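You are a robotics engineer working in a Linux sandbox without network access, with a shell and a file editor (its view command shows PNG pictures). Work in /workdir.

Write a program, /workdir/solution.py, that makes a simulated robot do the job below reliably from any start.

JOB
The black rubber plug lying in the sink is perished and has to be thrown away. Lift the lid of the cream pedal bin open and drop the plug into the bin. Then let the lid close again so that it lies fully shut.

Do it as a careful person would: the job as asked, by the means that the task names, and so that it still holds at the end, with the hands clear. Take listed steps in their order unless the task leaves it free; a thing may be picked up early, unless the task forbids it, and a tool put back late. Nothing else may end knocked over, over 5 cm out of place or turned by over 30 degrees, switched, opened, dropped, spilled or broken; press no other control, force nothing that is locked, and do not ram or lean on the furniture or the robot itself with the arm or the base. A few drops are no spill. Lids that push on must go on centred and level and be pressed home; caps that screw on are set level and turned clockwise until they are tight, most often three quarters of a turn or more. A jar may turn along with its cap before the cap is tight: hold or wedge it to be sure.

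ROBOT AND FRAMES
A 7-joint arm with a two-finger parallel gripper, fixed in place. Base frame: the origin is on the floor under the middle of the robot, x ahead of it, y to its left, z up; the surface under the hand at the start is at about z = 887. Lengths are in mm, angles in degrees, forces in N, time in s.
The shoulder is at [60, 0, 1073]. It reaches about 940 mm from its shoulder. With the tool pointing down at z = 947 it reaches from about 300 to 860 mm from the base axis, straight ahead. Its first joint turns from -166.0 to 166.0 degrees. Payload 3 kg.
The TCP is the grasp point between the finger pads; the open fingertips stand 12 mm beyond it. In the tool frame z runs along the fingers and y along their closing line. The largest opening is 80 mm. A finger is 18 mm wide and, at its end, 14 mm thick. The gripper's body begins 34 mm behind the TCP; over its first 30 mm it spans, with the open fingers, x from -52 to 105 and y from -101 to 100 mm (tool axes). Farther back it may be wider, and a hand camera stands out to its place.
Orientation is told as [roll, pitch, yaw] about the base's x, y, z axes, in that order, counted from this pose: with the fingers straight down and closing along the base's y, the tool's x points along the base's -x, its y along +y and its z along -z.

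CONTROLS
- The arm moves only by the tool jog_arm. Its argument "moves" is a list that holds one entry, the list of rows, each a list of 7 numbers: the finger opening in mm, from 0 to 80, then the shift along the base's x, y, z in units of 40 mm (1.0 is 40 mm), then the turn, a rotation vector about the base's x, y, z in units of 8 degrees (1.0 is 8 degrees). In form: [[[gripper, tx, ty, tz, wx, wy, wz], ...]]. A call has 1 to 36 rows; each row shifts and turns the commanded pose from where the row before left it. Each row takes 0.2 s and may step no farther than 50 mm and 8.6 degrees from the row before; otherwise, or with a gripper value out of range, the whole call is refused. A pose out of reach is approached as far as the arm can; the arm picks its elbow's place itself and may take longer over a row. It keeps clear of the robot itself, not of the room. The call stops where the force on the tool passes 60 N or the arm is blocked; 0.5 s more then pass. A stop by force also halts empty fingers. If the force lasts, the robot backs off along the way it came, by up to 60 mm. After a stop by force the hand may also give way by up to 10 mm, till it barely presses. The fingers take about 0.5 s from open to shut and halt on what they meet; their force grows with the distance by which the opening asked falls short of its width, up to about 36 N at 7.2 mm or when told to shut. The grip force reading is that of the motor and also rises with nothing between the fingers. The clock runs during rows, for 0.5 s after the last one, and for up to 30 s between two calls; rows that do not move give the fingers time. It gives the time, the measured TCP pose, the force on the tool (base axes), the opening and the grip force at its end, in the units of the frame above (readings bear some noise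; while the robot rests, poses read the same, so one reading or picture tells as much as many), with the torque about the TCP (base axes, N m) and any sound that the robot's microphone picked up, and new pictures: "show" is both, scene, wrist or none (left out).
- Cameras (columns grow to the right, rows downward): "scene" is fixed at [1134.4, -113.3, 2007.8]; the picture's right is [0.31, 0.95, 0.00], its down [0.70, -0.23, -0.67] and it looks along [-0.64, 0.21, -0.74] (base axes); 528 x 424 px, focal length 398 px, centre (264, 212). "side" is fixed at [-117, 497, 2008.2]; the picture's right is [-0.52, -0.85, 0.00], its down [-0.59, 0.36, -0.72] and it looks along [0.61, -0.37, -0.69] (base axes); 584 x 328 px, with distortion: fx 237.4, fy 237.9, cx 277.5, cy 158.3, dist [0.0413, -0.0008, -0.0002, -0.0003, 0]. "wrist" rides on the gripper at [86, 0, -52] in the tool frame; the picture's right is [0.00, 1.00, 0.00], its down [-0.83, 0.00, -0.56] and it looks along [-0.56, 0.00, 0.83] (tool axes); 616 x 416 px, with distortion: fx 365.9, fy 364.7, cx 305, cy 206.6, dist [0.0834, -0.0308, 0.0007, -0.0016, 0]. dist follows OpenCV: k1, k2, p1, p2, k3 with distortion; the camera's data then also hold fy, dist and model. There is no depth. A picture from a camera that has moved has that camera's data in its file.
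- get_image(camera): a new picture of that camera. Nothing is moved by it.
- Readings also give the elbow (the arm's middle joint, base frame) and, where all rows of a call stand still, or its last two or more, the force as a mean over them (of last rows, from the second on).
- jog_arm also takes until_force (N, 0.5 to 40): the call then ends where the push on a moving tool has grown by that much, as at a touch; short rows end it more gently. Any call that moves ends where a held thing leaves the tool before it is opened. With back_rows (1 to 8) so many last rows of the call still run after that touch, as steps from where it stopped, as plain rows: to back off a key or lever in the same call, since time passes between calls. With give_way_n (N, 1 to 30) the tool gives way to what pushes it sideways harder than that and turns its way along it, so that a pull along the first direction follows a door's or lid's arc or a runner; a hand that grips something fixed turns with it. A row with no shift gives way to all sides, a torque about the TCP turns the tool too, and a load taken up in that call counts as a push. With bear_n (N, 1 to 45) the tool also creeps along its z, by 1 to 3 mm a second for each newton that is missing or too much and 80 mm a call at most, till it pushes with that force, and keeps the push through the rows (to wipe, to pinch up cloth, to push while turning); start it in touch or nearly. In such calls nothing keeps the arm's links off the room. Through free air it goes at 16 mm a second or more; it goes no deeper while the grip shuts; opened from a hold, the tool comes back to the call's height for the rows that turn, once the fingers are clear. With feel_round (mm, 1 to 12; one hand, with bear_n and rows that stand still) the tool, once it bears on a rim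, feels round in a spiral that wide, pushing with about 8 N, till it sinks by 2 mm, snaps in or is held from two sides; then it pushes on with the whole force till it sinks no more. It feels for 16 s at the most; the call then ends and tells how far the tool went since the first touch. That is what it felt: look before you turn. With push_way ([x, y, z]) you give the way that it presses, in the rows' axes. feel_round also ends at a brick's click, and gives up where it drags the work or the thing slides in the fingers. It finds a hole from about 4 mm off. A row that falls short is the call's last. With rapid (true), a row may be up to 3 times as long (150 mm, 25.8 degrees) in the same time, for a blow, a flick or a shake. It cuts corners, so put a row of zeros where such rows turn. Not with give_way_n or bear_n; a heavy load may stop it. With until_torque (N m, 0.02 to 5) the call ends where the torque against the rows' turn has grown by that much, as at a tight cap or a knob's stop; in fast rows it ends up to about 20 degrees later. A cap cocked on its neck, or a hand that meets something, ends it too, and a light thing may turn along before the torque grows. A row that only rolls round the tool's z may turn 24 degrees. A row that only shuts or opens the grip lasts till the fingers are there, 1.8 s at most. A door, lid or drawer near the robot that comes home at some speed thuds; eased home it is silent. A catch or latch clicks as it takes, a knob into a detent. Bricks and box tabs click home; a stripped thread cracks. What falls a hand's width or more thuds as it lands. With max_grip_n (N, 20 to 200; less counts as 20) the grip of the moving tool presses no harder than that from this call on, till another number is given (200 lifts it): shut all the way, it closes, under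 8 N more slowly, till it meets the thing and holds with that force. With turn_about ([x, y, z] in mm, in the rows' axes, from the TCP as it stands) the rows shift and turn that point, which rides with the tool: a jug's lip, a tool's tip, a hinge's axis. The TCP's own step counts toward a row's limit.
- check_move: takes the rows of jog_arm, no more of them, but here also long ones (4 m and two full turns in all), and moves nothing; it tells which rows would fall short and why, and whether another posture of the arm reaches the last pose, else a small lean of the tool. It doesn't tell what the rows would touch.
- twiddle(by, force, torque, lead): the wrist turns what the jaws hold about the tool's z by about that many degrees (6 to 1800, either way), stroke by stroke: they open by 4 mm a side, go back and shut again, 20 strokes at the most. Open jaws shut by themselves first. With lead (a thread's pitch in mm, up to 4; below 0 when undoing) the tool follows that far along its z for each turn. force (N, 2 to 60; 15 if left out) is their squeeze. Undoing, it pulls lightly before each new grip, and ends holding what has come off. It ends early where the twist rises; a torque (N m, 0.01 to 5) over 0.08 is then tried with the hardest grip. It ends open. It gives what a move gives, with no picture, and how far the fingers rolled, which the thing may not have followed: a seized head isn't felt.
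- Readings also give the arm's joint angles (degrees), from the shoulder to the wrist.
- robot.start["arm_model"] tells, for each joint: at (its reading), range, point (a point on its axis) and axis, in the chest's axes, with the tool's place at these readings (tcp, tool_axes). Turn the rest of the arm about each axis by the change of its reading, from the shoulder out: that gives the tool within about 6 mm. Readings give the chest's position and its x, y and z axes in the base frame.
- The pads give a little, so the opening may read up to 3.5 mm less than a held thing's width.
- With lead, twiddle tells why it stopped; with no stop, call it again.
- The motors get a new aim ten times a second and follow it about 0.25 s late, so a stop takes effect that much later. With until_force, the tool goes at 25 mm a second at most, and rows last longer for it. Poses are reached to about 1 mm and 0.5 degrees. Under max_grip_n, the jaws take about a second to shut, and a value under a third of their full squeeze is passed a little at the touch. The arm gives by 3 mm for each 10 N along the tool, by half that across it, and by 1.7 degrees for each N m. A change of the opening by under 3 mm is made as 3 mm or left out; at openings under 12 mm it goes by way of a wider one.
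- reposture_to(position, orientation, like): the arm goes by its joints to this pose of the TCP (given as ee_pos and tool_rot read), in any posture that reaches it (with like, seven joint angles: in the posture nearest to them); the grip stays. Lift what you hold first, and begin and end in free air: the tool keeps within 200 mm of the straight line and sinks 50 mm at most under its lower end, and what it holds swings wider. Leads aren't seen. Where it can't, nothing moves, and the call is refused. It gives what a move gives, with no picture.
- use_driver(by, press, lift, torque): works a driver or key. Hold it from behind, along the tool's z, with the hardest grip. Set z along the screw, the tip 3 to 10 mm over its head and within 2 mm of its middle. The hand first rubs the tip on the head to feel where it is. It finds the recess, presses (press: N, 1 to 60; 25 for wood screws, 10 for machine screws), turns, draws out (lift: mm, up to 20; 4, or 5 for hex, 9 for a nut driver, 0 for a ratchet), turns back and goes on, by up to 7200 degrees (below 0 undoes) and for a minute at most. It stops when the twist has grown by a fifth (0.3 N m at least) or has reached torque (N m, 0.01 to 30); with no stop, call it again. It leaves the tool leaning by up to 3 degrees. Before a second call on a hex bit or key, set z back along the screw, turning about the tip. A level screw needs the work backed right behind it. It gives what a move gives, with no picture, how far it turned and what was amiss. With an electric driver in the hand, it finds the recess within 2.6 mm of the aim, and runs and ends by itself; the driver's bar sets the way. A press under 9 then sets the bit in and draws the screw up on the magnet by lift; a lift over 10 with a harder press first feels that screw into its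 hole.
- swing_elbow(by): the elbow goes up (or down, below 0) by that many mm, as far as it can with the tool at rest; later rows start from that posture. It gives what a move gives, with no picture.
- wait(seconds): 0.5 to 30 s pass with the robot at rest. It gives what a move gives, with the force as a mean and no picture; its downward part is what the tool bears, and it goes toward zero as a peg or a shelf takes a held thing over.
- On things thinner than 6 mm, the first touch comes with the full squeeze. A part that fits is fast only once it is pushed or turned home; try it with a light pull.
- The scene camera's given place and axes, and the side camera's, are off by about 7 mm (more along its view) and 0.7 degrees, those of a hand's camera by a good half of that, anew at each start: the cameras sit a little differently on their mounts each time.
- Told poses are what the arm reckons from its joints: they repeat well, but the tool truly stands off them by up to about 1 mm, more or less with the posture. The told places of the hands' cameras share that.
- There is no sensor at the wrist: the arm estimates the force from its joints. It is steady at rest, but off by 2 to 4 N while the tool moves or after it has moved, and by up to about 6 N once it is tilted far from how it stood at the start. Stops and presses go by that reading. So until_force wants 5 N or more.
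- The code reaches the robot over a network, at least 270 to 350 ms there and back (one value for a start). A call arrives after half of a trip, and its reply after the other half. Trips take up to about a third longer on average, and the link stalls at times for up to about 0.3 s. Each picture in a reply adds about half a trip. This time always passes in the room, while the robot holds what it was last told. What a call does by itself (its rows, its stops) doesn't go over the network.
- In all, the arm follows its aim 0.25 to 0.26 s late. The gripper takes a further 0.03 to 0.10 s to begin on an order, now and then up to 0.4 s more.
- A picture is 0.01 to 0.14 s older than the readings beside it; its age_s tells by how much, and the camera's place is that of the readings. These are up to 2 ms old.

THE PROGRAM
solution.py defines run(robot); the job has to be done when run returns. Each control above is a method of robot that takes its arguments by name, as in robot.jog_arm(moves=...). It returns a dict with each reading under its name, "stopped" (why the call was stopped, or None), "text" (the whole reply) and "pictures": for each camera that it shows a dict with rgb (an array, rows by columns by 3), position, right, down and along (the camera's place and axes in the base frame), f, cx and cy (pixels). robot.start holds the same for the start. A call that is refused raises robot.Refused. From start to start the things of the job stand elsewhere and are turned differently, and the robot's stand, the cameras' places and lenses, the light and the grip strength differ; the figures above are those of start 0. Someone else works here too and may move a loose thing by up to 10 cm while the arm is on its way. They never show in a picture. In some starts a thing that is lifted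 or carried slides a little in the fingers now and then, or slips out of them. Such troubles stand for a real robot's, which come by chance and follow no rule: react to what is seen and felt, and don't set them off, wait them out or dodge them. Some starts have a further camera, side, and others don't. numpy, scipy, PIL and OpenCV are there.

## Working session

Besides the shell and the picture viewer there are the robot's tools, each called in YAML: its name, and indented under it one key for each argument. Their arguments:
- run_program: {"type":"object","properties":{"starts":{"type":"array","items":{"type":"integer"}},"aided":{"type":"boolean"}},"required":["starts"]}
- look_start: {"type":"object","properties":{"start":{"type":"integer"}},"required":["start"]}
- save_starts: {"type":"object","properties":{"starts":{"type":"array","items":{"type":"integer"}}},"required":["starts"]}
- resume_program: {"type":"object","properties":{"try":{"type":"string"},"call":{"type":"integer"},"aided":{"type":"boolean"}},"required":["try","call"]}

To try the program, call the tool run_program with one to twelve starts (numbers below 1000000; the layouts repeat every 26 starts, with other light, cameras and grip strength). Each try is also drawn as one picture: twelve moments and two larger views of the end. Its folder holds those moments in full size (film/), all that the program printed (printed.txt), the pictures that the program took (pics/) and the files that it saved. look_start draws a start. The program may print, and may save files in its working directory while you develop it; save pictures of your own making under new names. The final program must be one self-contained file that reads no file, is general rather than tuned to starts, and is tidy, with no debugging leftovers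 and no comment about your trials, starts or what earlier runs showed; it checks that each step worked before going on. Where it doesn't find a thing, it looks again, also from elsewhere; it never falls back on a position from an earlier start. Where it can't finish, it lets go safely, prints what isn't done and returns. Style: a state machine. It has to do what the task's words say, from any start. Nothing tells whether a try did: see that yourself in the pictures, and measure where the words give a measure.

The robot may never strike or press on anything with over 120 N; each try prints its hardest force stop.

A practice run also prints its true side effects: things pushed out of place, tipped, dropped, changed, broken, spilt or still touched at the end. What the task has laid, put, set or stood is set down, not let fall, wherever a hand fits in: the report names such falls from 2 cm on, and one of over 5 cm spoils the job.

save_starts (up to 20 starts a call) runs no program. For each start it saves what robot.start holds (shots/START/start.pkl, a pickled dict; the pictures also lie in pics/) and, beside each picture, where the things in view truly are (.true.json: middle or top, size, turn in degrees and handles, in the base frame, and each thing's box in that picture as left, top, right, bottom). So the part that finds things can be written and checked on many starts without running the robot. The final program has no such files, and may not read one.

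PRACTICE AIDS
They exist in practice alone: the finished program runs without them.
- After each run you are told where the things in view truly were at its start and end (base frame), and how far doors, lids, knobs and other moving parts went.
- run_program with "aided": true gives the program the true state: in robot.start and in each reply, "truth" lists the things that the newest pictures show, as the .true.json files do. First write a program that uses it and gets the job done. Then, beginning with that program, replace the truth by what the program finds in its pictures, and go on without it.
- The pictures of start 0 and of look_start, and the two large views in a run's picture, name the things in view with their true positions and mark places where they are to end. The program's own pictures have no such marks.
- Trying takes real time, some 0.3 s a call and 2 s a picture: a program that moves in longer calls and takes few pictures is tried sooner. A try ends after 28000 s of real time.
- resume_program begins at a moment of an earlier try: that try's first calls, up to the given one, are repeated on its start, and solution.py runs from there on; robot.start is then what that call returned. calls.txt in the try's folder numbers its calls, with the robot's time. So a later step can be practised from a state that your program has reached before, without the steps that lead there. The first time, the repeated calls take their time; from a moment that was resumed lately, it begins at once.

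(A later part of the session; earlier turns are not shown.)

View /workdir/dev/m_scene0.jpg

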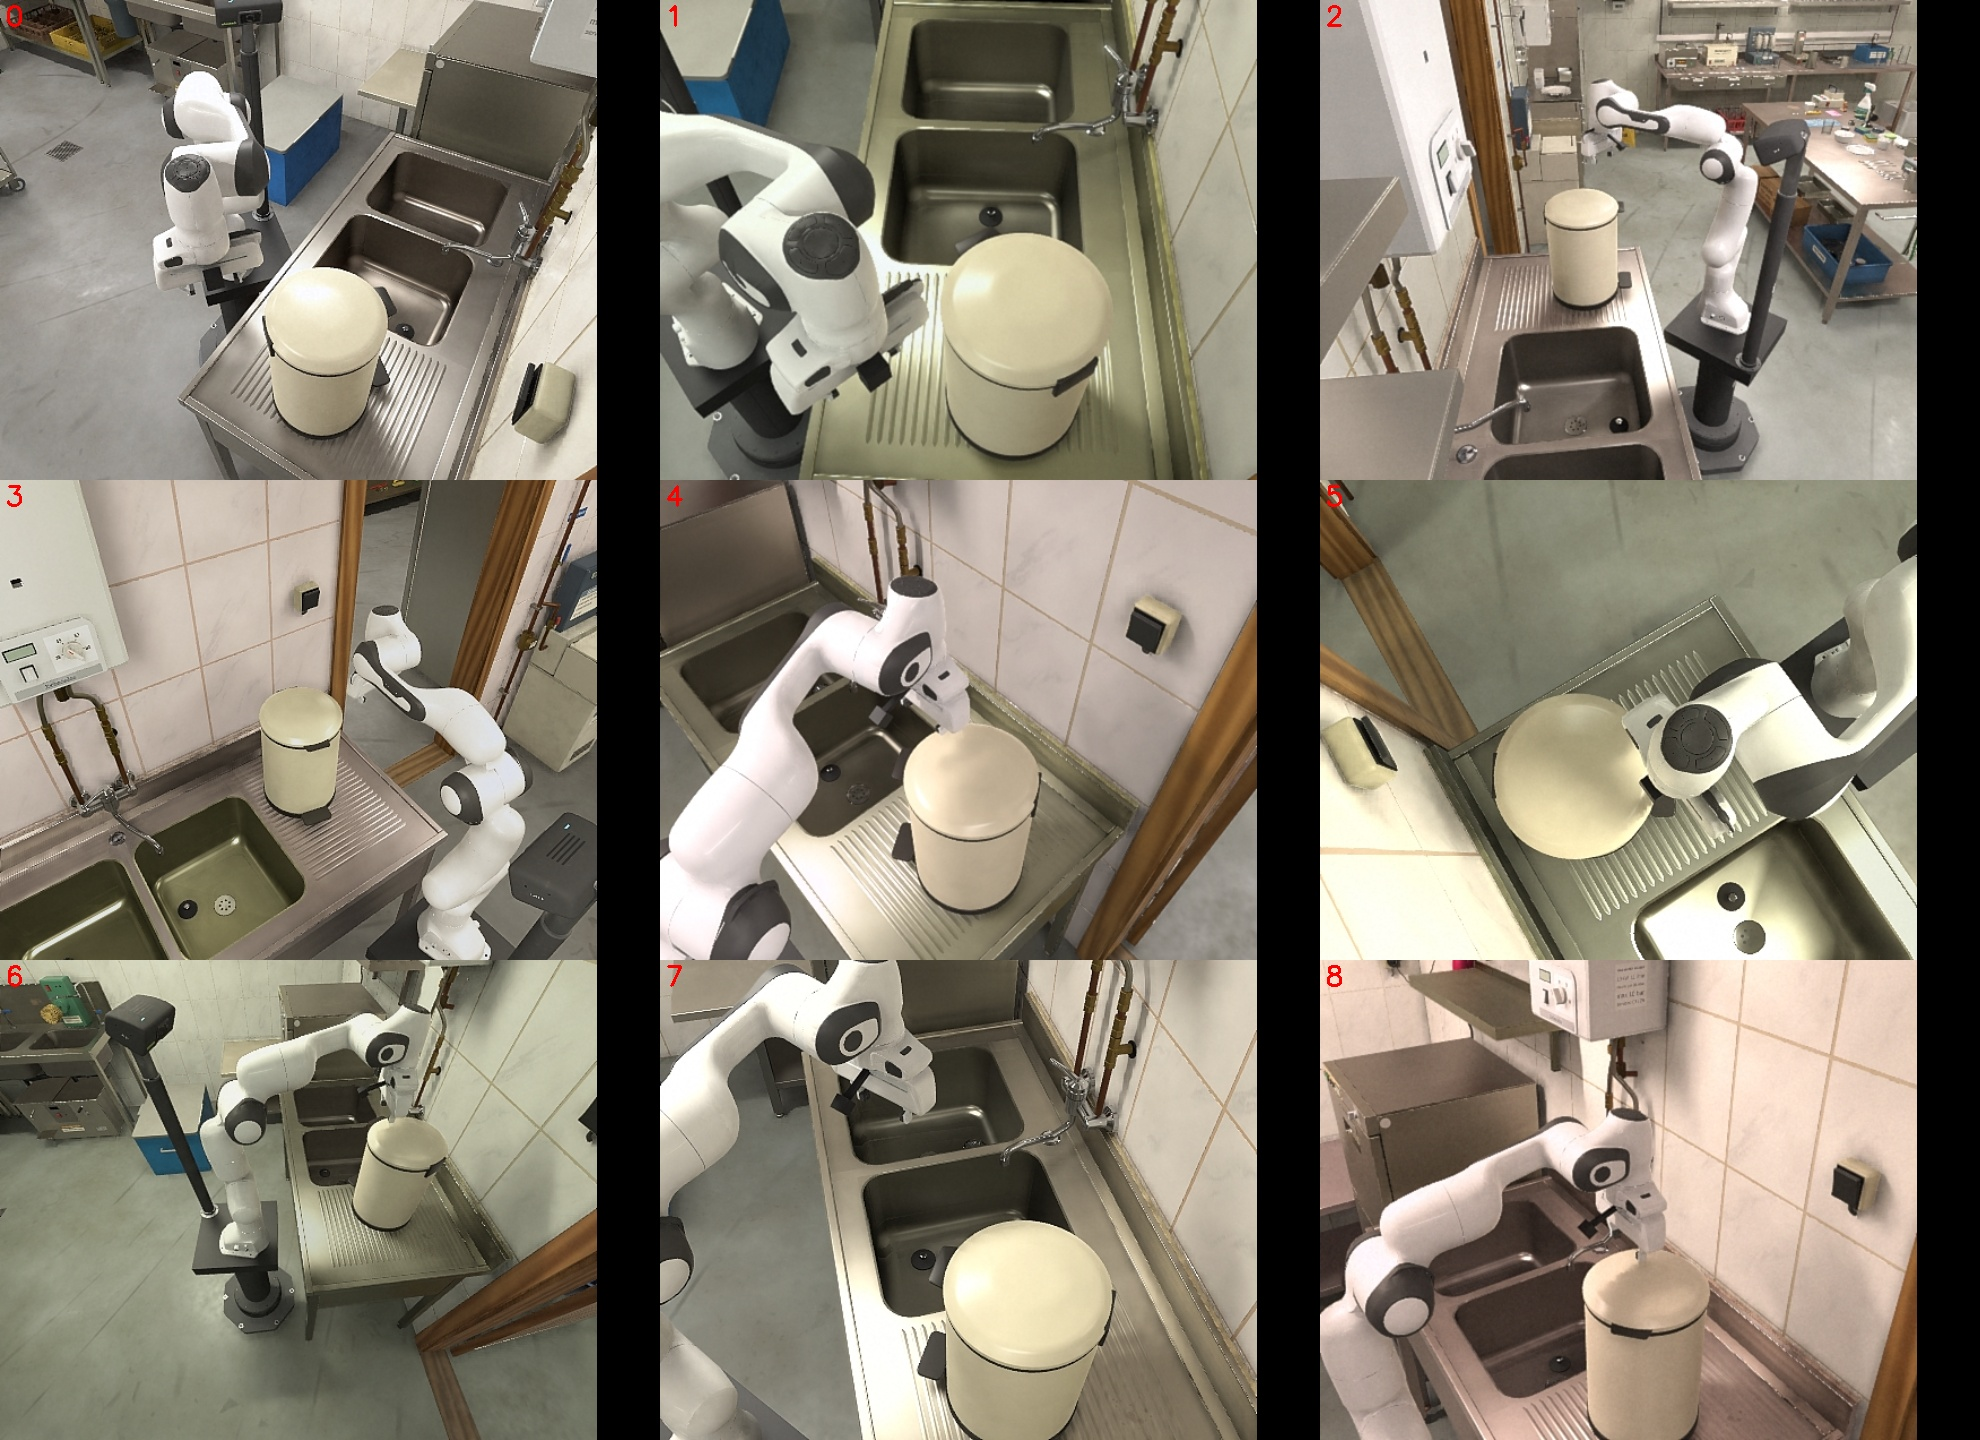

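View /workdir/dev/m_scene1.jpg

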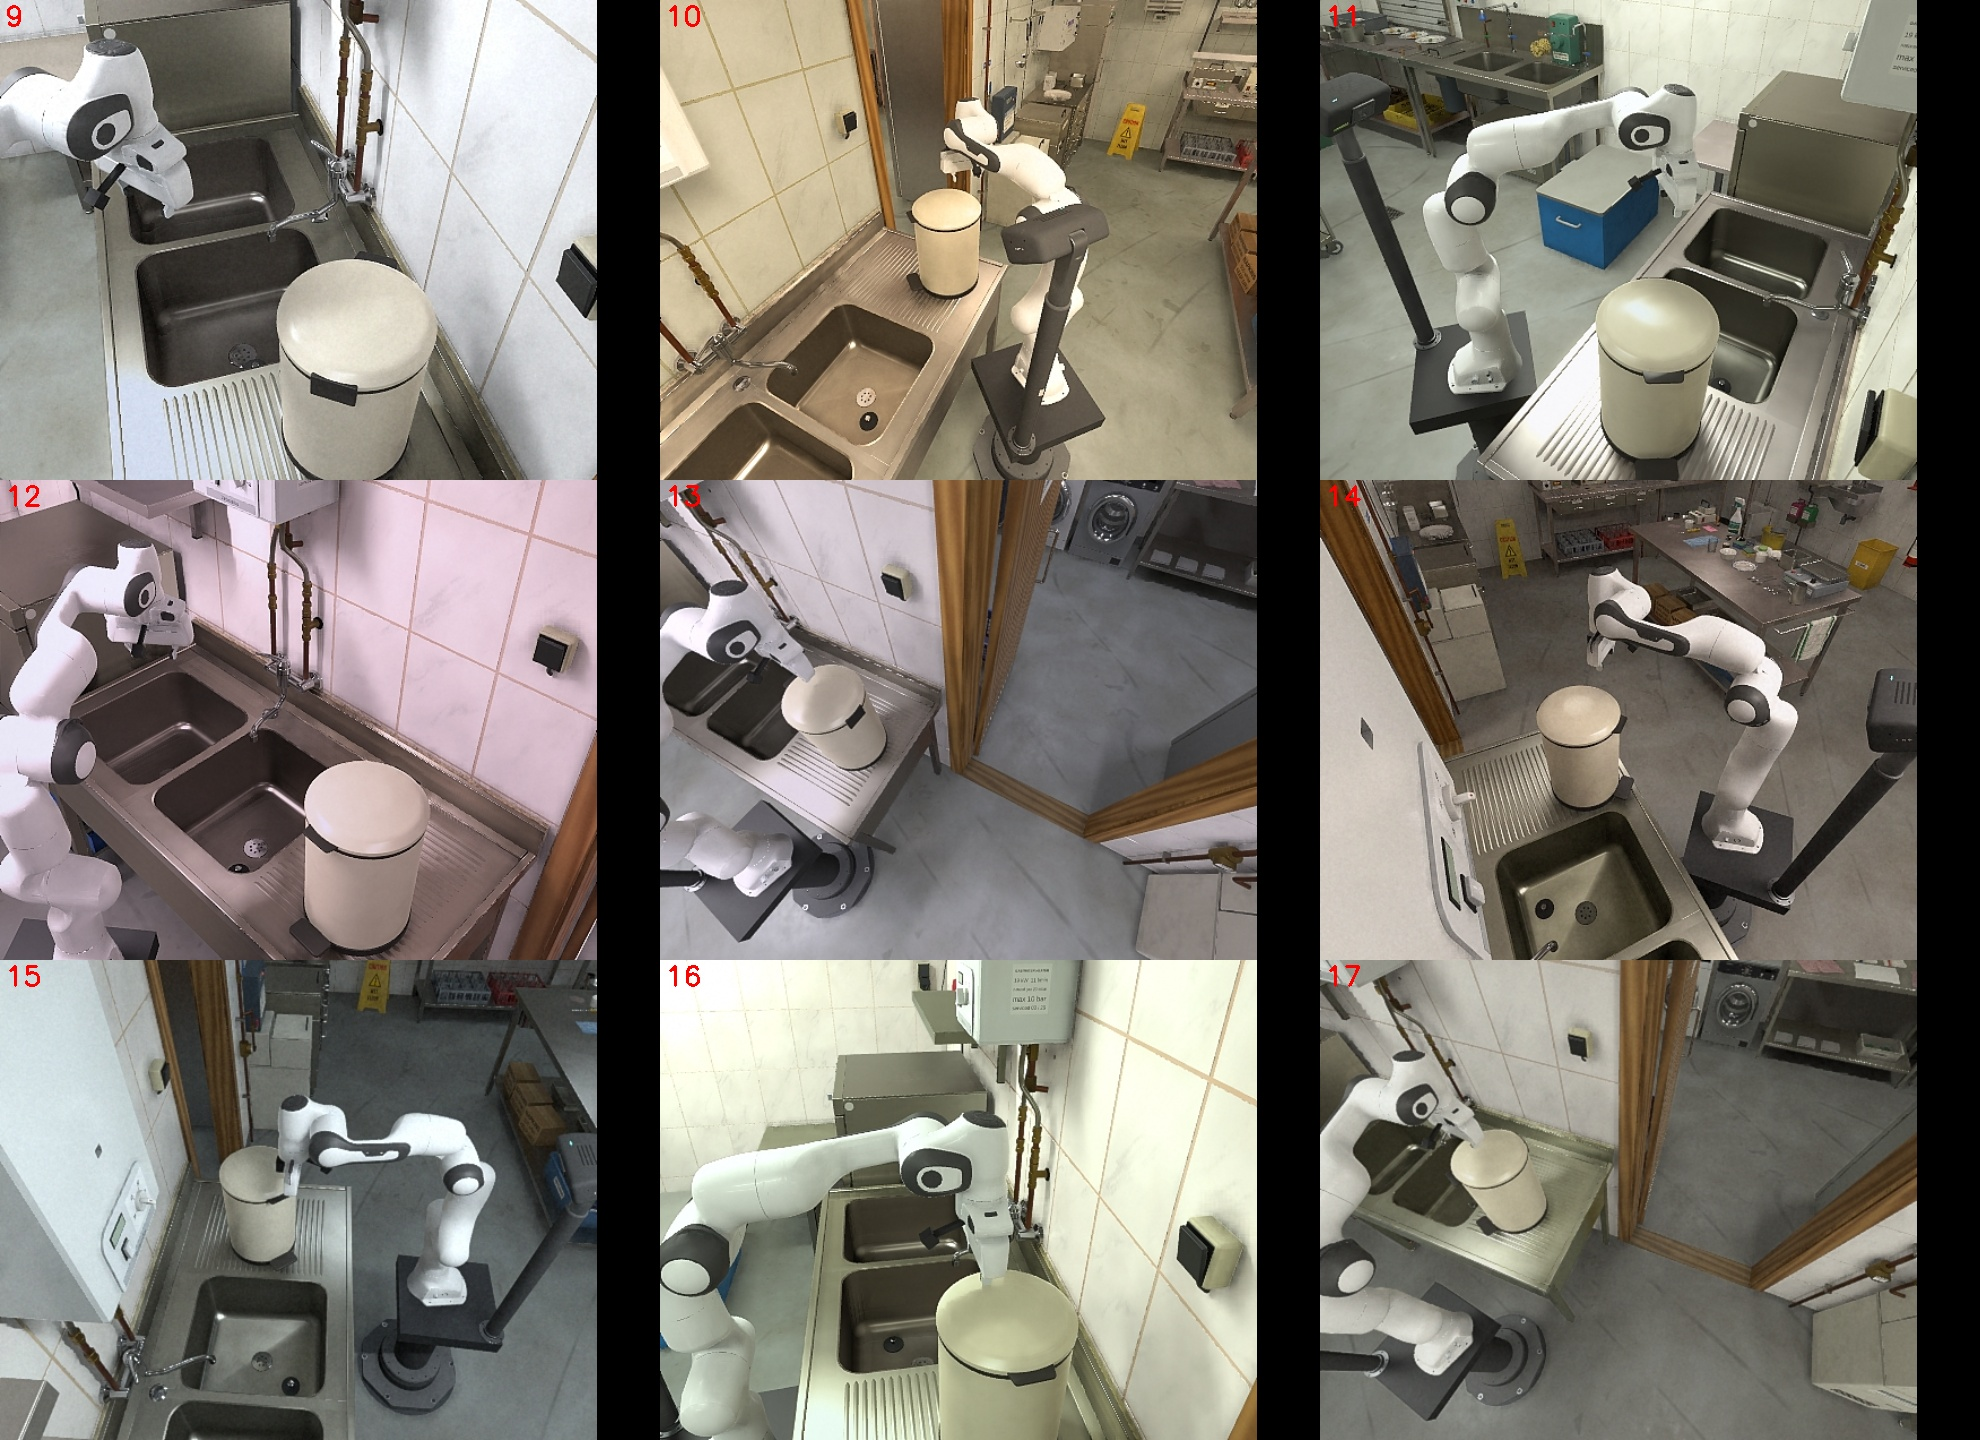

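View /workdir/dev/m_scene2.jpg

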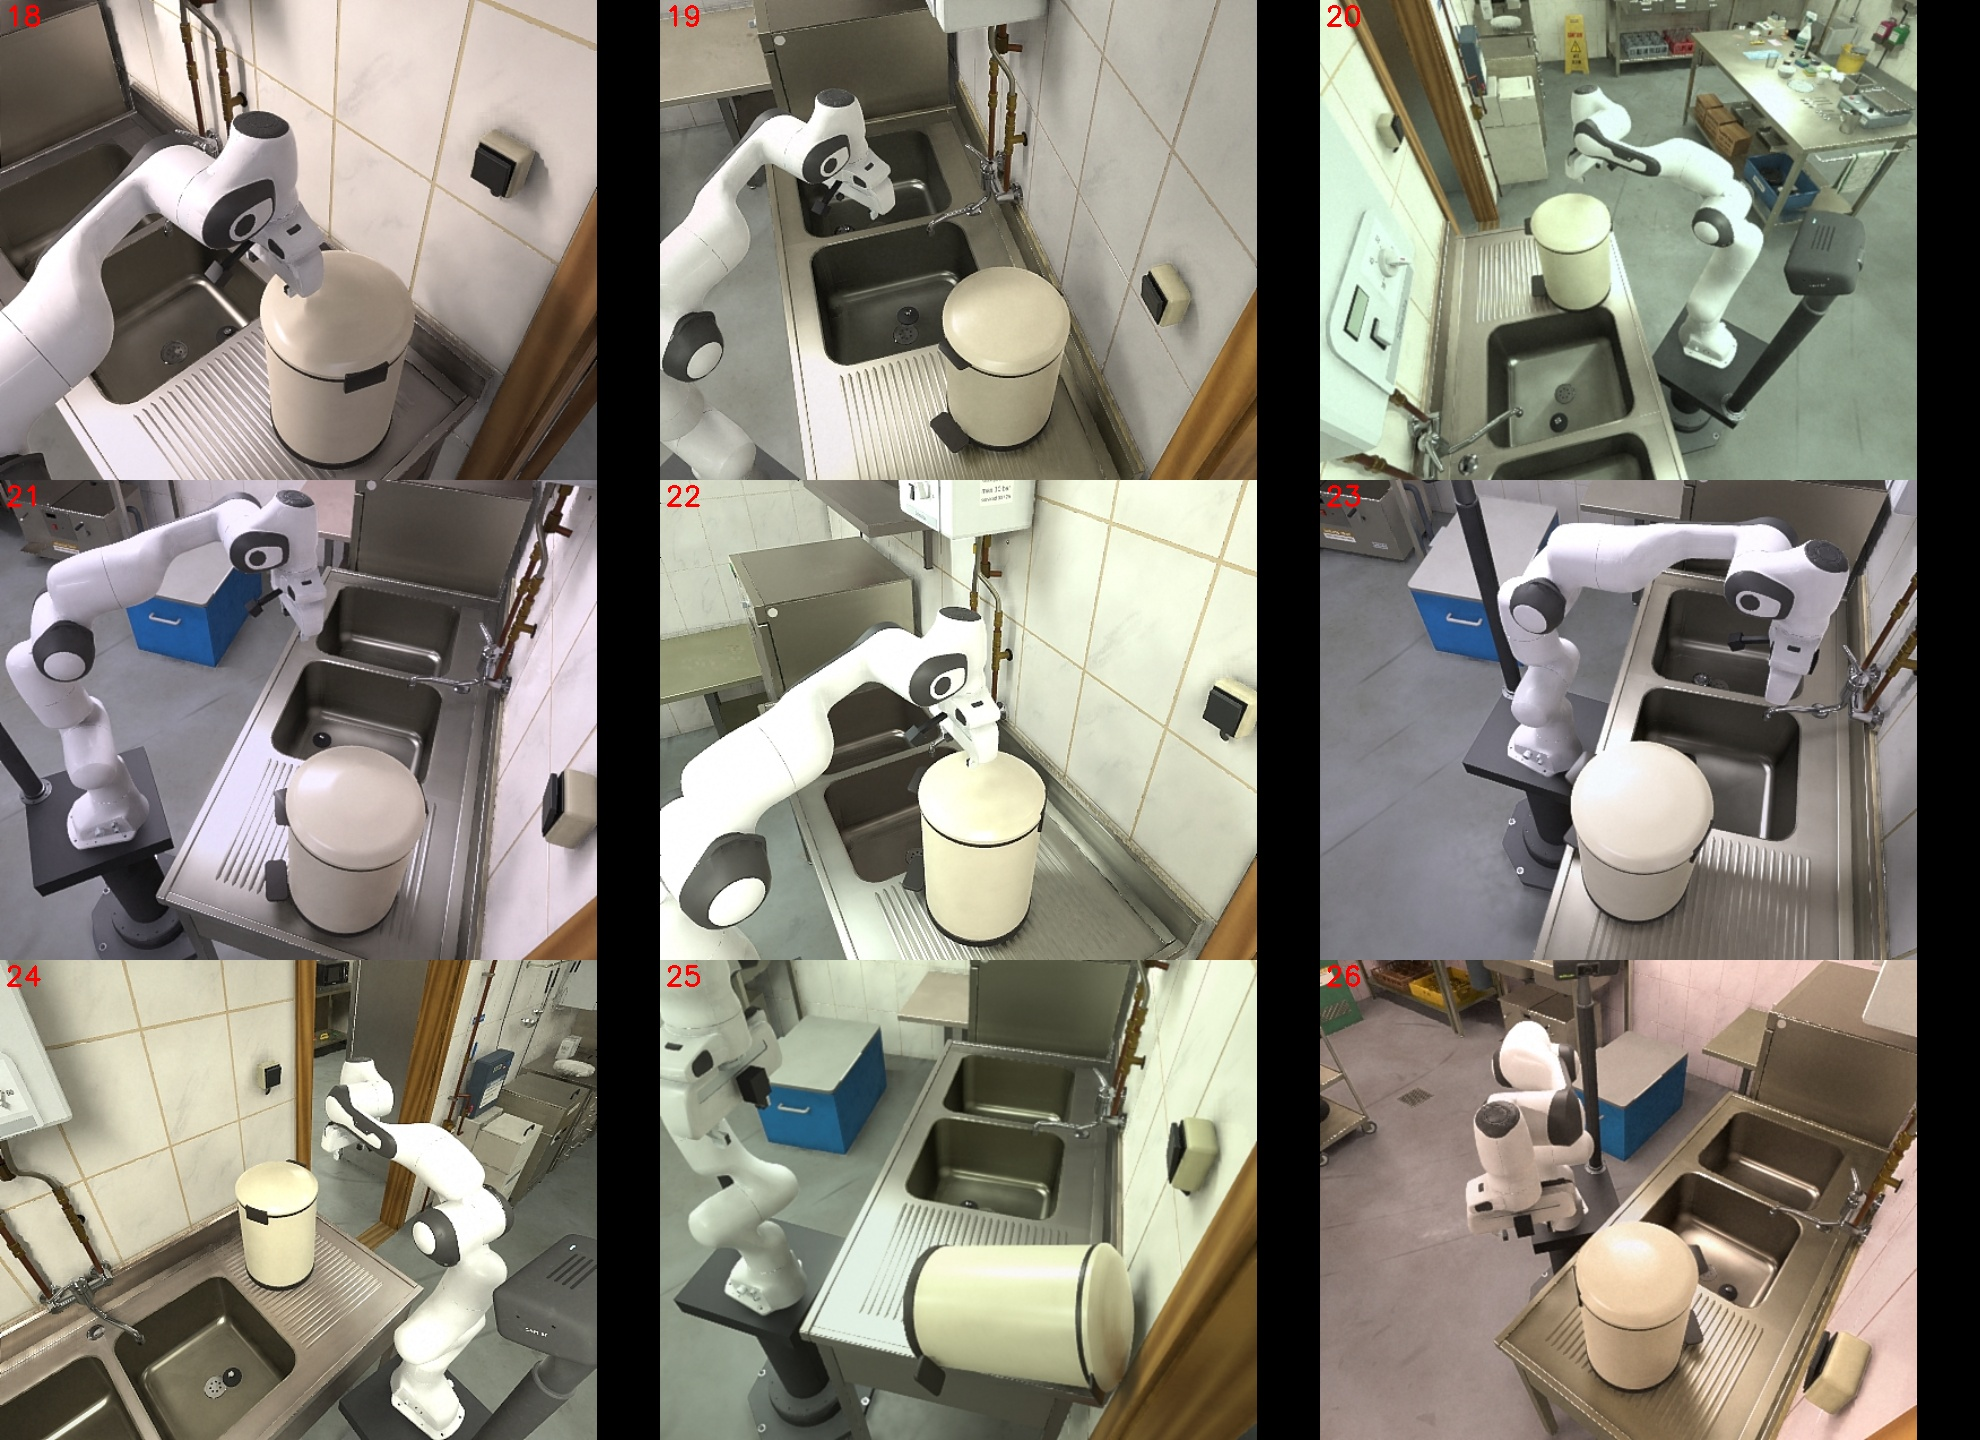

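View /workdir/dev/m_wrist2.jpg

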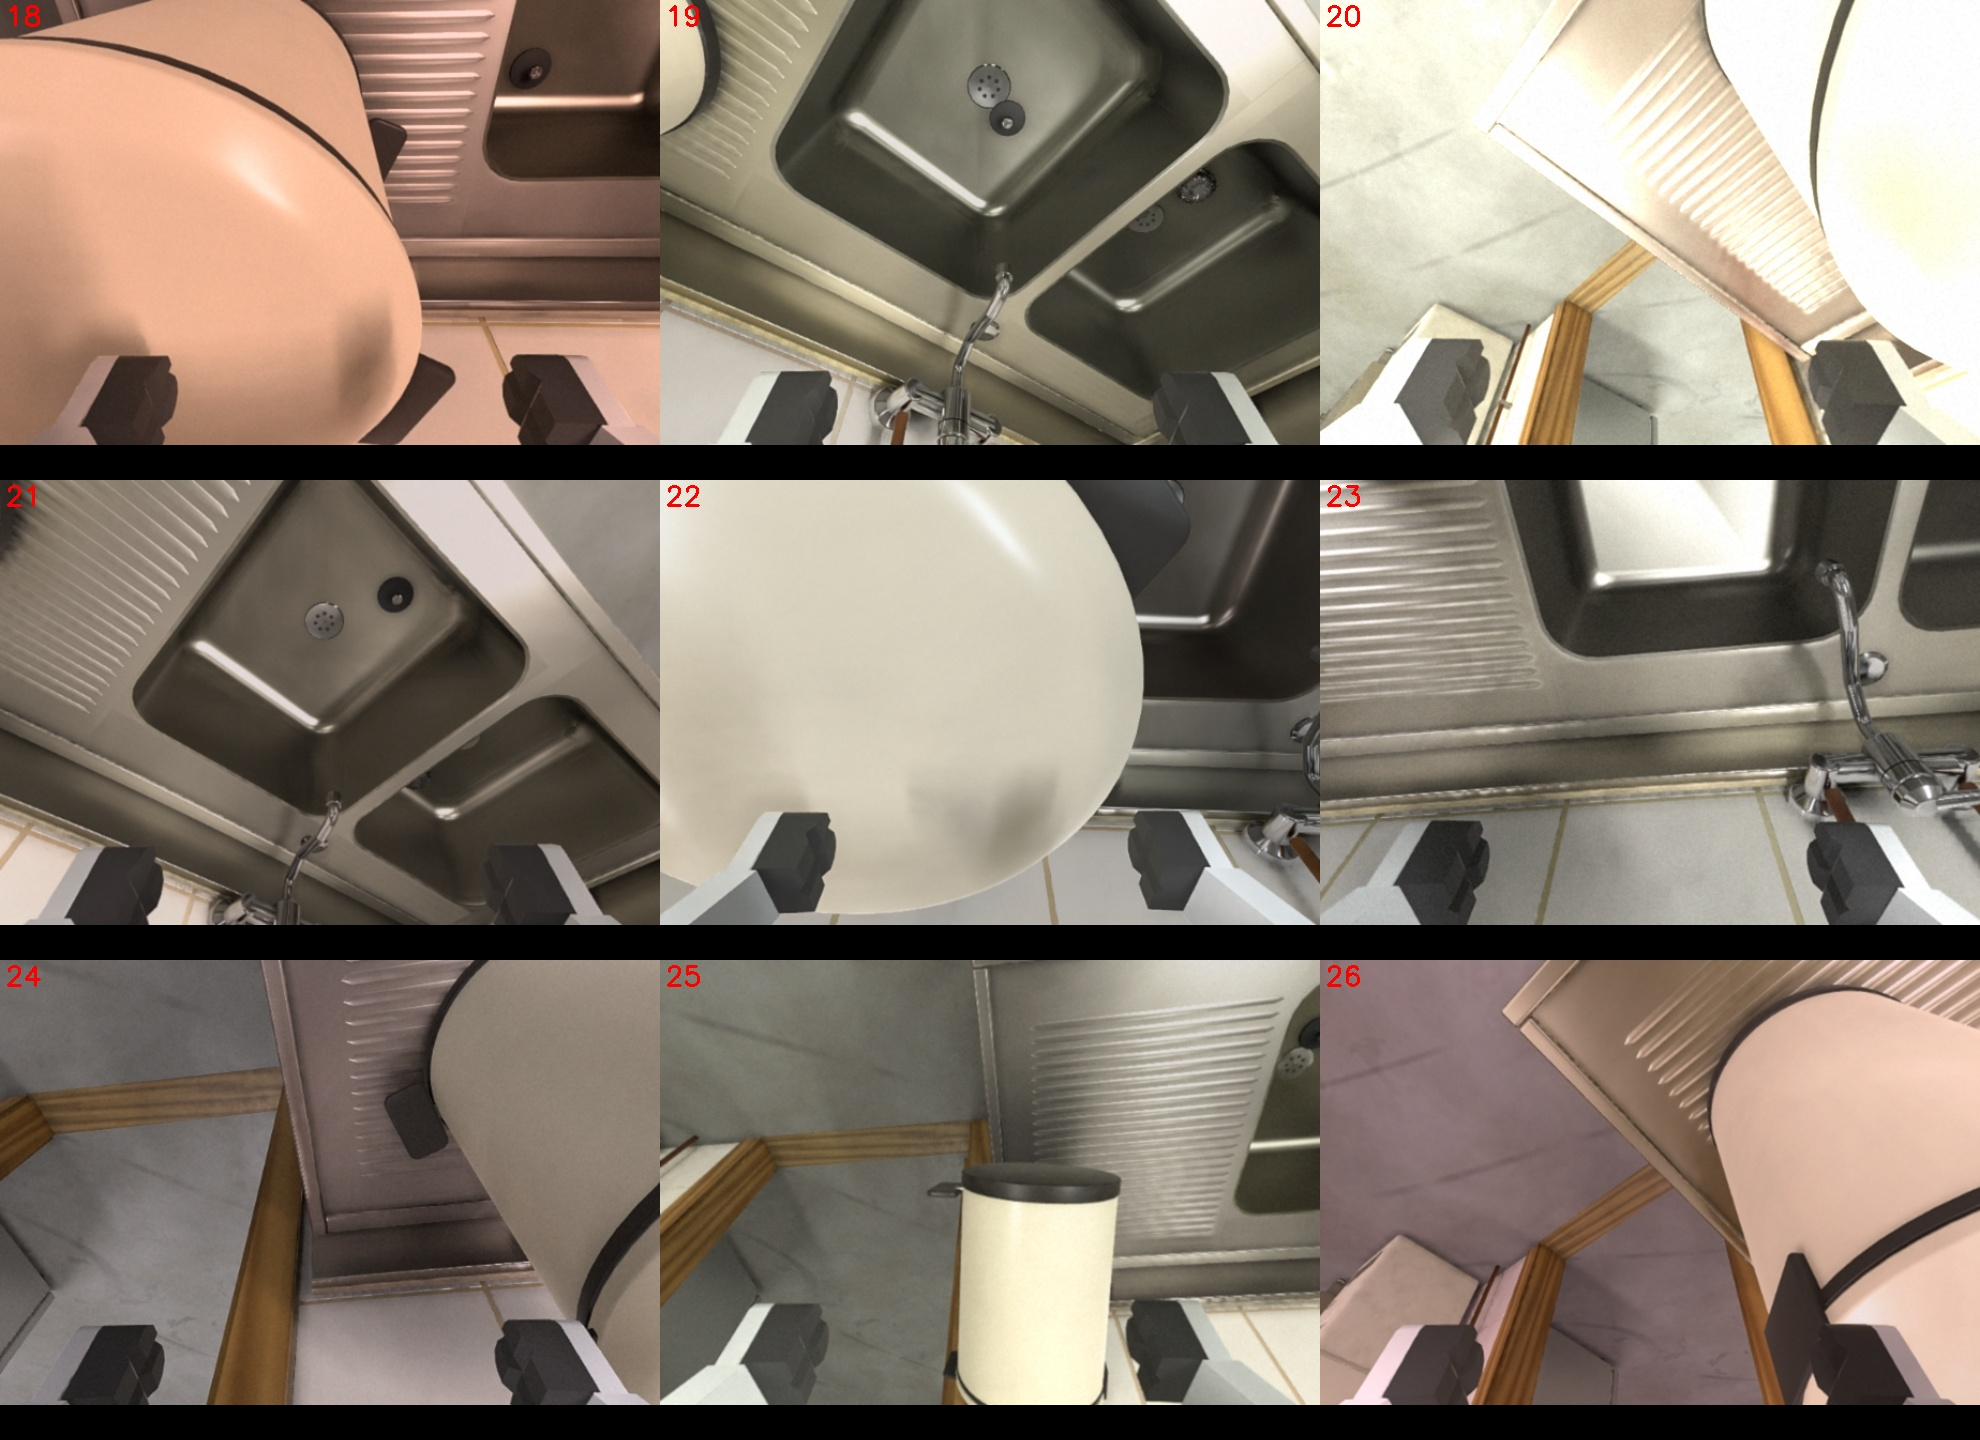

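```bash
cd /workdir; cat shots/25/pics/000_scene.true.json; echo; cat shots/23/pics/000_scene.true.json; echo; cat shots/3/pics/000_scene.true.json; echo;  cat shots/12/pics/000_scene.true.json
```

```text
{"time_s": 0.0, "things": [{"name": "pedal bin lid", "centre": [883.0, -86.0, 1156.0], "handles": [[874.0, -220.0, 1132.0]], "moves": "turns", "axis": [-0.42, -0.13, 0.9], "pivot": [868.0, 39.0, 1168.0], "now": -0.0, "shut_open": [0.0, 94.0], "box": [373, 250, 419, 394]}, {"name": "sink plug", "centre": [441.0, 539.0, 665.0], "size": [66.0, 66.0, 29.0], "yaw": 130.0, "tilt": 0, "foot_top_z": [650.0, 679.0], "box": [265, 212, 281, 220]}, {"name": "pedal bin", "centre": [710.0, -77.0, 1076.0], "size": [250.0, 250.0, 345.0], "yaw": 18.0, "tilt": 65, "foot_top_z": [874.0, 1278.0], "box": [214, 251, 404, 378]}]}
{"time_s": 0.0, "things": [{"name": "pedal bin lid", "centre": [398.0, -315.0, 1253.0], "handles": [[266.0, -284.0, 1241.0]], "moves": "turns", "axis": [0.23, 0.97, 0.0], "pivot": [521.0, -345.0, 1239.0], "now": -0.0, "shut_open": [0.0, 94.0], "box": [217, 231, 348, 348]}, {"name": "sink plug", "centre": [429.0, 141.0, 664.0], "size": [66.0, 66.0, 29.0], "yaw": 146.0, "tilt": 0, "foot_top_z": [650.0, 679.0], "box": [320, 241, 333, 252]}, {"name": "pedal bin", "centre": [399.0, -316.0, 1062.0], "size": [250.0, 250.0, 345.0], "yaw": -104.0, "tilt": 0, "foot_top_z": [890.0, 1235.0], "box": [227, 300, 349, 393]}, {"name": "gas cock", "centre": [785.0, 268.0, 1525.0], "handles": [[784.0, 268.0, 1521.0]], "moves": "turns", "axis": [-1.0, -0.1, 0.0], "pivot": [814.0, 271.0, 1548.0], "now": 90.0, "shut_open": [0.0, 90.0]}, {"name": "mixer lever", "centre": [783.0, 275.0, 1086.0], "handles": [[751.0, 319.0, 1100.0]], "moves": "turns", "axis": [0.81, 0.58, 0.0], "pivot": [800.0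, 250.0, 1074.0], "now": -0.0, "shut_open": [0.0, 28.0], "box": [462, 146, 486, 182]}, {"name": "mixer head", "centre": [792.0, 262.0, 1060.0], "handles": [[792.0, 262.0, 1061.0]], "moves": "turns", "axis": [0.0, 0.0, 1.0], "pivot": [792.0, 262.0, 1021.0], "now": -60.0, "shut_open": [-60.0, 60.0], "box": [465, 174, 483, 187]}, {"name": "mixer spout", "centre": [693.0, 217.0, 957.0], "handles": [[646.0, 195.0, 969.0]], "moves": "turns", "axis": [0.0, 0.0, 1.0], "pivot": [792.0, 262.0, 991.0], "now": 19.0, "shut_open": [-45.0, 45.0], "box": [391, 194, 467, 213]}, {"name": "water heat dial", "centre": [627.0, 212.0, 1685.0], "handles": [[619.0, 211.0, 1685.0]], "moves": "turns", "axis": [1.0, 0.1, 0.0], "pivot": [637.0, 213.0, 1685.0], "now": 70.0, "shut_open": [0.0, 210.0]}]}
{"time_s": 0.0, "things": [{"name": "pedal bin lid", "centre": [666.0, 64.0, 1252.0], "handles": [[537.0, 108.0, 1240.0]], "moves": "turns", "axis": [0.32, 0.95, 0.0], "pivot": [785.0, 24.0, 1238.0], "now": -0.0, "shut_open": [0.0, 94.0], "box": [229, 183, 303, 240]}, {"name": "sink plug", "centre": [654.0, 558.0, 664.0], "size": [66.0, 66.0, 29.0], "yaw": 141.0, "tilt": 0, "foot_top_z": [649.0, 678.0], "box": [157, 371, 175, 388]}, {"name": "pedal bin", "centre": [667.0, 64.0, 1062.0], "size": [250.0, 250.0, 345.0], "yaw": -109.0, "tilt": 0, "foot_top_z": [889.0, 1234.0], "box": [230, 182, 302, 299]}, {"name": "extractor switch", "centre": [867.0, -140.0, 1465.0], "handles": [[863.0, -140.0, 1464.0]], "moves": "turns", "axis": [0.09, 1.0, 0.0], "pivot": [869.0, -140.0, 1465.0], "now": -10.0, "shut_open": [-10.0, 10.0], "box": [268, 97, 283, 115]}, {"name": "pedal", "centre": [525.0, 112.0, 928.0], "handles": [[522.0, 113.0, 933.0]], "moves": "turns", "axis": [-0.32, -0.95, 0.0], "pivot": [757.0, 33.0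, 925.0], "now": -0.0, "shut_open": [0.0, 6.0], "box": [266, 288, 294, 306]}]}
{"time_s": 0.0, "things": [{"name": "pedal bin lid", "centre": [191.0, -621.0, 1240.0], "handles": [[90.0, -530.0, 1228.0]], "moves": "turns", "axis": [0.67, 0.74, 0.0], "pivot": [285.0, -705.0, 1226.0], "now": -0.0, "shut_open": [0.0, 94.0], "box": [268, 248, 380, 333]}, {"name": "sink plug", "centre": [435.0, -284.0, 652.0], "size": [66.0, 66.0, 29.0], "yaw": -172.0, "tilt": 0, "foot_top_z": [637.0, 666.0], "box": [202, 339, 221, 347]}, {"name": "pedal bin", "centre": [192.0, -621.0, 1050.0], "size": [250.0, 250.0, 345.0], "yaw": -132.0, "tilt": 0, "foot_top_z": [877.0, 1222.0], "box": [268, 253, 377, 421]}, {"name": "water heater switch", "centre": [802.0, -216.0, 1652.0], "handles": [[799.0, -214.0, 1652.0]], "moves": "turns", "axis": [0.62, 0.78, 0.0], "pivot": [804.0, -217.0, 1651.0], "now": 10.0, "shut_open": [-10.0, 10.0]}]}
```

save_starts:
  starts: [40,41,42,43,44,45,46,47,48,49,50,51,77,103,129,155,181,207,233,259]

```text
shots/40: start.pkl, pics/000_scene.true.json, pics/000_wrist.true.json, pics/000_side.true.json
shots/41: start.pkl, pics/000_scene.true.json, pics/000_wrist.true.json, pics/000_side.true.json
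shots/42: start.pkl, pics/000_scene.true.json, pics/000_wrist.true.json, pics/000_side.true.json
shots/43: start.pkl, pics/000_scene.true.json, pics/000_wrist.true.json
shots/44: start.pkl, pics/000_scene.true.json, pics/000_wrist.true.json, pics/000_side.true.json
shots/45: start.pkl, pics/000_scene.true.json, pics/000_wrist.true.json, pics/000_side.true.json
shots/46: start.pkl, pics/000_scene.true.json, pics/000_wrist.true.json, pics/000_side.true.json
shots/47: start.pkl, pics/000_scene.true.json, pics/000_wrist.true.json, pics/000_side.true.json
shots/48: start.pkl, pics/000_scene.true.json, pics/000_wrist.true.json
shots/49: start.pkl, pics/000_scene.true.json, pics/000_wrist.true.json, pics/000_side.true.json
shots/50: start.pkl, pics/000_scene.true.json, pics/000_wrist.true.json, pics/000_side.true.json
shots/51: start.pkl, pics/000_scene.true.json, pics/000_wrist.true.json
shots/77: start.pkl, pics/000_scene.true.json, pics/000_wrist.true.json, pics/000_side.true.json
shots/103: start.pkl, pics/000_scene.true.json, pics/000_wrist.true.json, pics/000_side.true.json
shots/129: start.pkl, pics/000_scene.true.json, pics/000_wrist.true.json, pics/000_side.true.json
shots/155: start.pkl, pics/000_scene.true.json, pics/000_wrist.true.json, pics/000_side.true.json
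shots/181: start.pkl, pics/000_scene.true.json, pics/000_wrist.true.json, pics/000_side.true.json
shots/207: start.pkl, pics/000_scene.true.json, pics/000_wrist.true.json, pics/000_side.true.json
shots/233: start.pkl, pics/000_scene.true.json, pics/000_wrist.true.json, pics/000_side.true.json
shots/259: start.pkl, pics/000_scene.true.json, pics/000_wrist.true.json, pics/000_side.true.json
```

```bash
cd /workdir; cat > dev/util.py <<'E'
import pickle,json,glob,numpy as np,cv2
def start(s): return pickle.load(open(f'/workdir/shots/{s}/start.pkl','rb'))
def truth(s):
    T={}
    for f in glob.glob(f'/workdir/shots/{s}/pics/*.true.json'):
        for t in json.load(open(f))['things']: T[t['name']]=t
    return T
def proj(c,P):
    P=np.asarray(P,float)-c['position']
    x=P@np.array(c['right']);y=P@np.array(c['down']);z=P@np.array(c['along'])
    z=np.maximum(z,1e-3)
    x=x/z;y=y/z
    if 'dist' in c:
        k1,k2,p1,p2,k3=c['dist'];r2=np.minimum(x*x+y*y,2.5)
        k=1+k1*r2+k2*r2*r2+k3*r2**3
        x,y=x*k+2*p1*x*y+p2*(r2+2*x*x),y*k+p1*(r2+2*y*y)+2*p2*x*y
    return np.stack([c['f']*x+c['cx'],c.get('fy',c['f'])*y+c['cy']],-1)
def ortho(c,o,ang,z,ur,vr,res=1.5):
    a=np.radians(ang);eu=np.array([np.cos(a),np.sin(a),0]);ev=np.array([-np.sin(a),np.cos(a),0])
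    U,V=np.meshgrid(np.arange(ur[0],ur[1],res),np.arange(vr[1],vr[0],-res))
    P=np.array([o[0],o[1],z])+U[...,None]*eu+V[...,None]*ev
    p=proj(c,P).astype(np.float32)
    return cv2.remap(c['rgb'][:,:,::-1].copy(),p[...,0],p[...,1],cv2.INTER_LINEAR)
def montage(ims,n,w=None):
    if w: ims=[cv2.resize(i,(w,int(i.shape[0]*w/i.shape[1])),interpolation=cv2.INTER_AREA if w<i.shape[1] else cv2.INTER_CUBIC) for i in ims]
    H=max(i.shape[0] for i in ims);W=max(i.shape[1] for i in ims)
    r=(len(ims)+n-1)//n;o=np.zeros((r*H,n*W,3),np.uint8)
    for k,i in enumerate(ims): o[k//n*H:k//n*H+i.shape[0],k%n*W:k%n*W+i.shape[1]]=i
    return o
E
cd dev; python3 -c "
from util import *
for s in [25,51,77,103,129,155,181,207,233,259]:
    d=start(s);T=truth(s);print(s,d['ee_pos'],T['pedal bin'],T['pedal bin lid']['now'])
for s in range(52):
    d=start(s);T=truth(s)
    print(s,[ (k,T[k]['pivot'],T[k]['axis'],T[k]['now']) for k in T if k in ('extractor switch','mixer spout')], 'dist' in d['pictures']['scene'], T.get('sink plug',{}).get('centre'),T['pedal bin lid']['now'])
"

```

```text
25 [299.1, -153.1, 1481.0] {'name': 'pedal bin', 'centre': [710.0, -77.0, 1076.0], 'size': [250.0, 250.0, 345.0], 'yaw': 18.0, 'tilt': 65, 'foot_top_z': [874.0, 1278.0], 'box': [214, 251, 404, 378]} -0.0
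51 [400.3, -116.1, 1440.7] {'name': 'pedal bin', 'centre': [690.0, -126.0, 1019.0], 'size': [250.0, 250.0, 345.0], 'yaw': 70.0, 'tilt': 89, 'foot_top_z': [844.0, 1194.0], 'box': [210, 155, 291, 226]} -0.0
77 [327.2, 75.5, 1476.8] {'name': 'pedal bin', 'centre': [710.0, -78.0, 1074.0], 'size': [250.0, 250.0, 345.0], 'yaw': 23.0, 'tilt': 66, 'foot_top_z': [871.0, 1278.0], 'box': [222, 222, 396, 344]} -0.0
103 [560.2, 115.6, 1306.2] {'name': 'pedal bin', 'centre': [521.0, 13.0, 1063.0], 'size': [250.0, 250.0, 345.0], 'yaw': -21.0, 'tilt': 0, 'foot_top_z': [890.0, 1235.0], 'box': [250, 258, 359, 424]} -0.0
129 [285.5, 295.6, 1440.8] {'name': 'pedal bin', 'centre': [709.0, -81.0, 1074.0], 'size': [250.0, 250.0, 345.0], 'yaw': 15.0, 'tilt': 66, 'foot_top_z': [874.0, 1274.0], 'box': [211, 237, 394, 373]} -0.0
155 [405.6, -63.8, 1441.2] {'name': 'pedal bin', 'centre': [711.0, -68.0, 1058.0], 'size': [250.0, 250.0, 345.0], 'yaw': 42.0, 'tilt': 74, 'foot_top_z': [868.0, 1248.0], 'box': [242, 201, 428, 379]} 0.1
181 [293.5, -243.3, 1440.9] {'name': 'pedal bin', 'centre': [710.0, -73.0, 1073.0], 'size': [250.0, 250.0, 345.0], 'yaw': 20.0, 'tilt': 66, 'foot_top_z': [872.0, 1274.0], 'box': [203, 223, 388, 379]} -0.0
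207 [559.7, 115.9, 1306.6] {'name': 'pedal bin', 'centre': [546.0, 54.0, 1063.0], 'size': [250.0, 250.0, 345.0], 'yaw': -58.0, 'tilt': 0, 'foot_top_z': [890.0, 1235.0], 'box': [239, 248, 348, 420]} -0.0
233 [339.0, 165.8, 1441.4] {'name': 'pedal bin', 'centre': [709.0, -84.0, 1057.0], 'size': [250.0, 250.0, 345.0], 'yaw': 28.0, 'tilt': 74, 'foot_top_z': [871.0, 1244.0], 'box': [213, 217, 392, 371]} 0.5
259 [332.7, -240.5, 1441.4] {'name': 'pedal bin', 'centre': [710.0, -56.0, 1056.0], 'size': [250.0, 250.0, 345.0], 'yaw': 36.0, 'tilt': 74, 'foot_top_z': [871.0, 1242.0], 'box': [227, 230, 424, 368]} 0.7
0 [] False [467.0, 497.0, 661.0] -0.0
1 [] False [134.0, 732.0, 670.0] -0.0
2 [] False [81.0, 602.0, 662.0] -0.0
3 [('extractor switch', [869.0, -140.0, 1465.0], [0.09, 1.0, 0.0], -10.0)] False [654.0, 558.0, 664.0] -0.0
4 [('extractor switch', [866.0, -110.0, 1456.0], [0.05, 1.0, 0.0], -10.0)] False [544.0, 593.0, 654.0] -0.0
5 [('extractor switch', [855.0, -260.0, 1459.0], [0.08, 1.0, 0.0], -10.0)] False [547.0, 233.0, 657.0] -0.0
6 [] False [442.0, 472.0, 667.0] -0.0
7 [] False [690.0, -13.0, 665.0] -0.0
8 [('extractor switch', [880.0, -261.0, 1469.0], [-0.01, 1.0, 0.0], -10.0)] False [579.0, 367.0, 667.0] -0.0
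9 [] False [725.0, -37.0, 657.0] -0.0
10 [] False [101.0, 633.0, 670.0] -0.0
11 [] False [743.0, -196.0, 652.0] -0.0
12 [] False [435.0, -284.0, 652.0] -0.0
13 [('extractor switch', [887.0, -91.0, 1459.0], [-0.11, 0.99, 0.0], -10.0)] False [629.0, 337.0, 658.0] -0.0
14 [] False [571.0, 465.0, 652.0] -0.0
15 [] False [532.0, 419.0, 659.0] -0.0
16 [('extractor switch', [801.0, -302.0, 1470.0], [0.06, 1.0, 0.0], -10.0)] False [422.0, 385.0, 669.0] -0.0
17 [] False [693.0, 405.0, 660.0] -0.0
18 [('extractor switch', [850.0, -100.0, 1459.0], [0.0, 1.0, 0.0], -10.0)] False [652.0, 408.0, 658.0] -0.0
19 [] False [730.0, 24.0, 668.0] -0.0
20 [] False [325.0, 538.0, 670.0] -0.0
21 [] False [727.0, 78.0, 661.0] -0.0
22 [] False None -0.0
23 [('mixer spout', [792.0, 262.0, 991.0], [0.0, 0.0, 1.0], 19.0)] False [429.0, 141.0, 664.0] -0.0
24 [('extractor switch', [858.0, -22.0, 1465.0], [-0.12, 0.99, 0.0], -10.0)] False [456.0, 439.0, 663.0] -0.0
25 [] False [441.0, 539.0, 665.0] -0.0
26 [] False [467.0, 497.0, 661.0] -0.0
27 [] False [134.0, 732.0, 670.0] -0.0
28 [] False [81.0, 602.0, 662.0] -0.0
29 [('extractor switch', [869.0, -140.0, 1465.0], [0.09, 1.0, 0.0], -10.0)] False [654.0, 558.0, 664.0] -0.0
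30 [('extractor switch', [866.0, -110.0, 1456.0], [0.05, 1.0, 0.0], -10.0)] False [544.0, 593.0, 654.0] -0.0
31 [('extractor switch', [855.0, -260.0, 1459.0], [0.08, 1.0, 0.0], -10.0)] False [547.0, 233.0, 657.0] -0.0
32 [] False [442.0, 472.0, 667.0] -0.0
33 [] False [690.0, -13.0, 665.0] -0.0
34 [('extractor switch', [880.0, -261.0, 1469.0], [-0.01, 1.0, 0.0], -10.0)] False [579.0, 367.0, 667.0] -0.0
35 [] False [725.0, -37.0, 657.0] -0.0
36 [] False [101.0, 633.0, 670.0] -0.0
37 [] False [743.0, -196.0, 652.0] -0.0
38 [] False [435.0, -284.0, 652.0] -0.0
39 [('extractor switch', [887.0, -91.0, 1459.0], [-0.11, 0.99, 0.0], -10.0)] False [629.0, 337.0, 658.0] -0.0
40 [] False [571.0, 465.0, 652.0] -0.0
41 [] False [532.0, 419.0, 659.0] -0.0
42 [('extractor switch', [801.0, -302.0, 1470.0], [0.06, 1.0, 0.0], -10.0)] False [422.0, 385.0, 669.0] -0.0
43 [] False [693.0, 405.0, 660.0] -0.0
44 [('extractor switch', [850.0, -100.0, 1459.0], [0.0, 1.0, 0.0], -10.0)] False [652.0, 408.0, 658.0] -0.0
45 [] False [730.0, 24.0, 668.0] -0.0
46 [] False [325.0, 538.0, 670.0] -0.0
47 [] False [727.0, 78.0, 661.0] -0.0
48 [] False [568.0, 373.0, 655.0] -0.0
49 [('mixer spout', [792.0, 262.0, 991.0], [0.0, 0.0, 1.0], 19.0)] False [429.0, 141.0, 664.0] -0.0
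50 [('extractor switch', [858.0, -22.0, 1465.0], [-0.12, 0.99, 0.0], -10.0)] False [456.0, 439.0, 663.0] -0.0
51 [] False [441.0, 539.0, 665.0] -0.0
```

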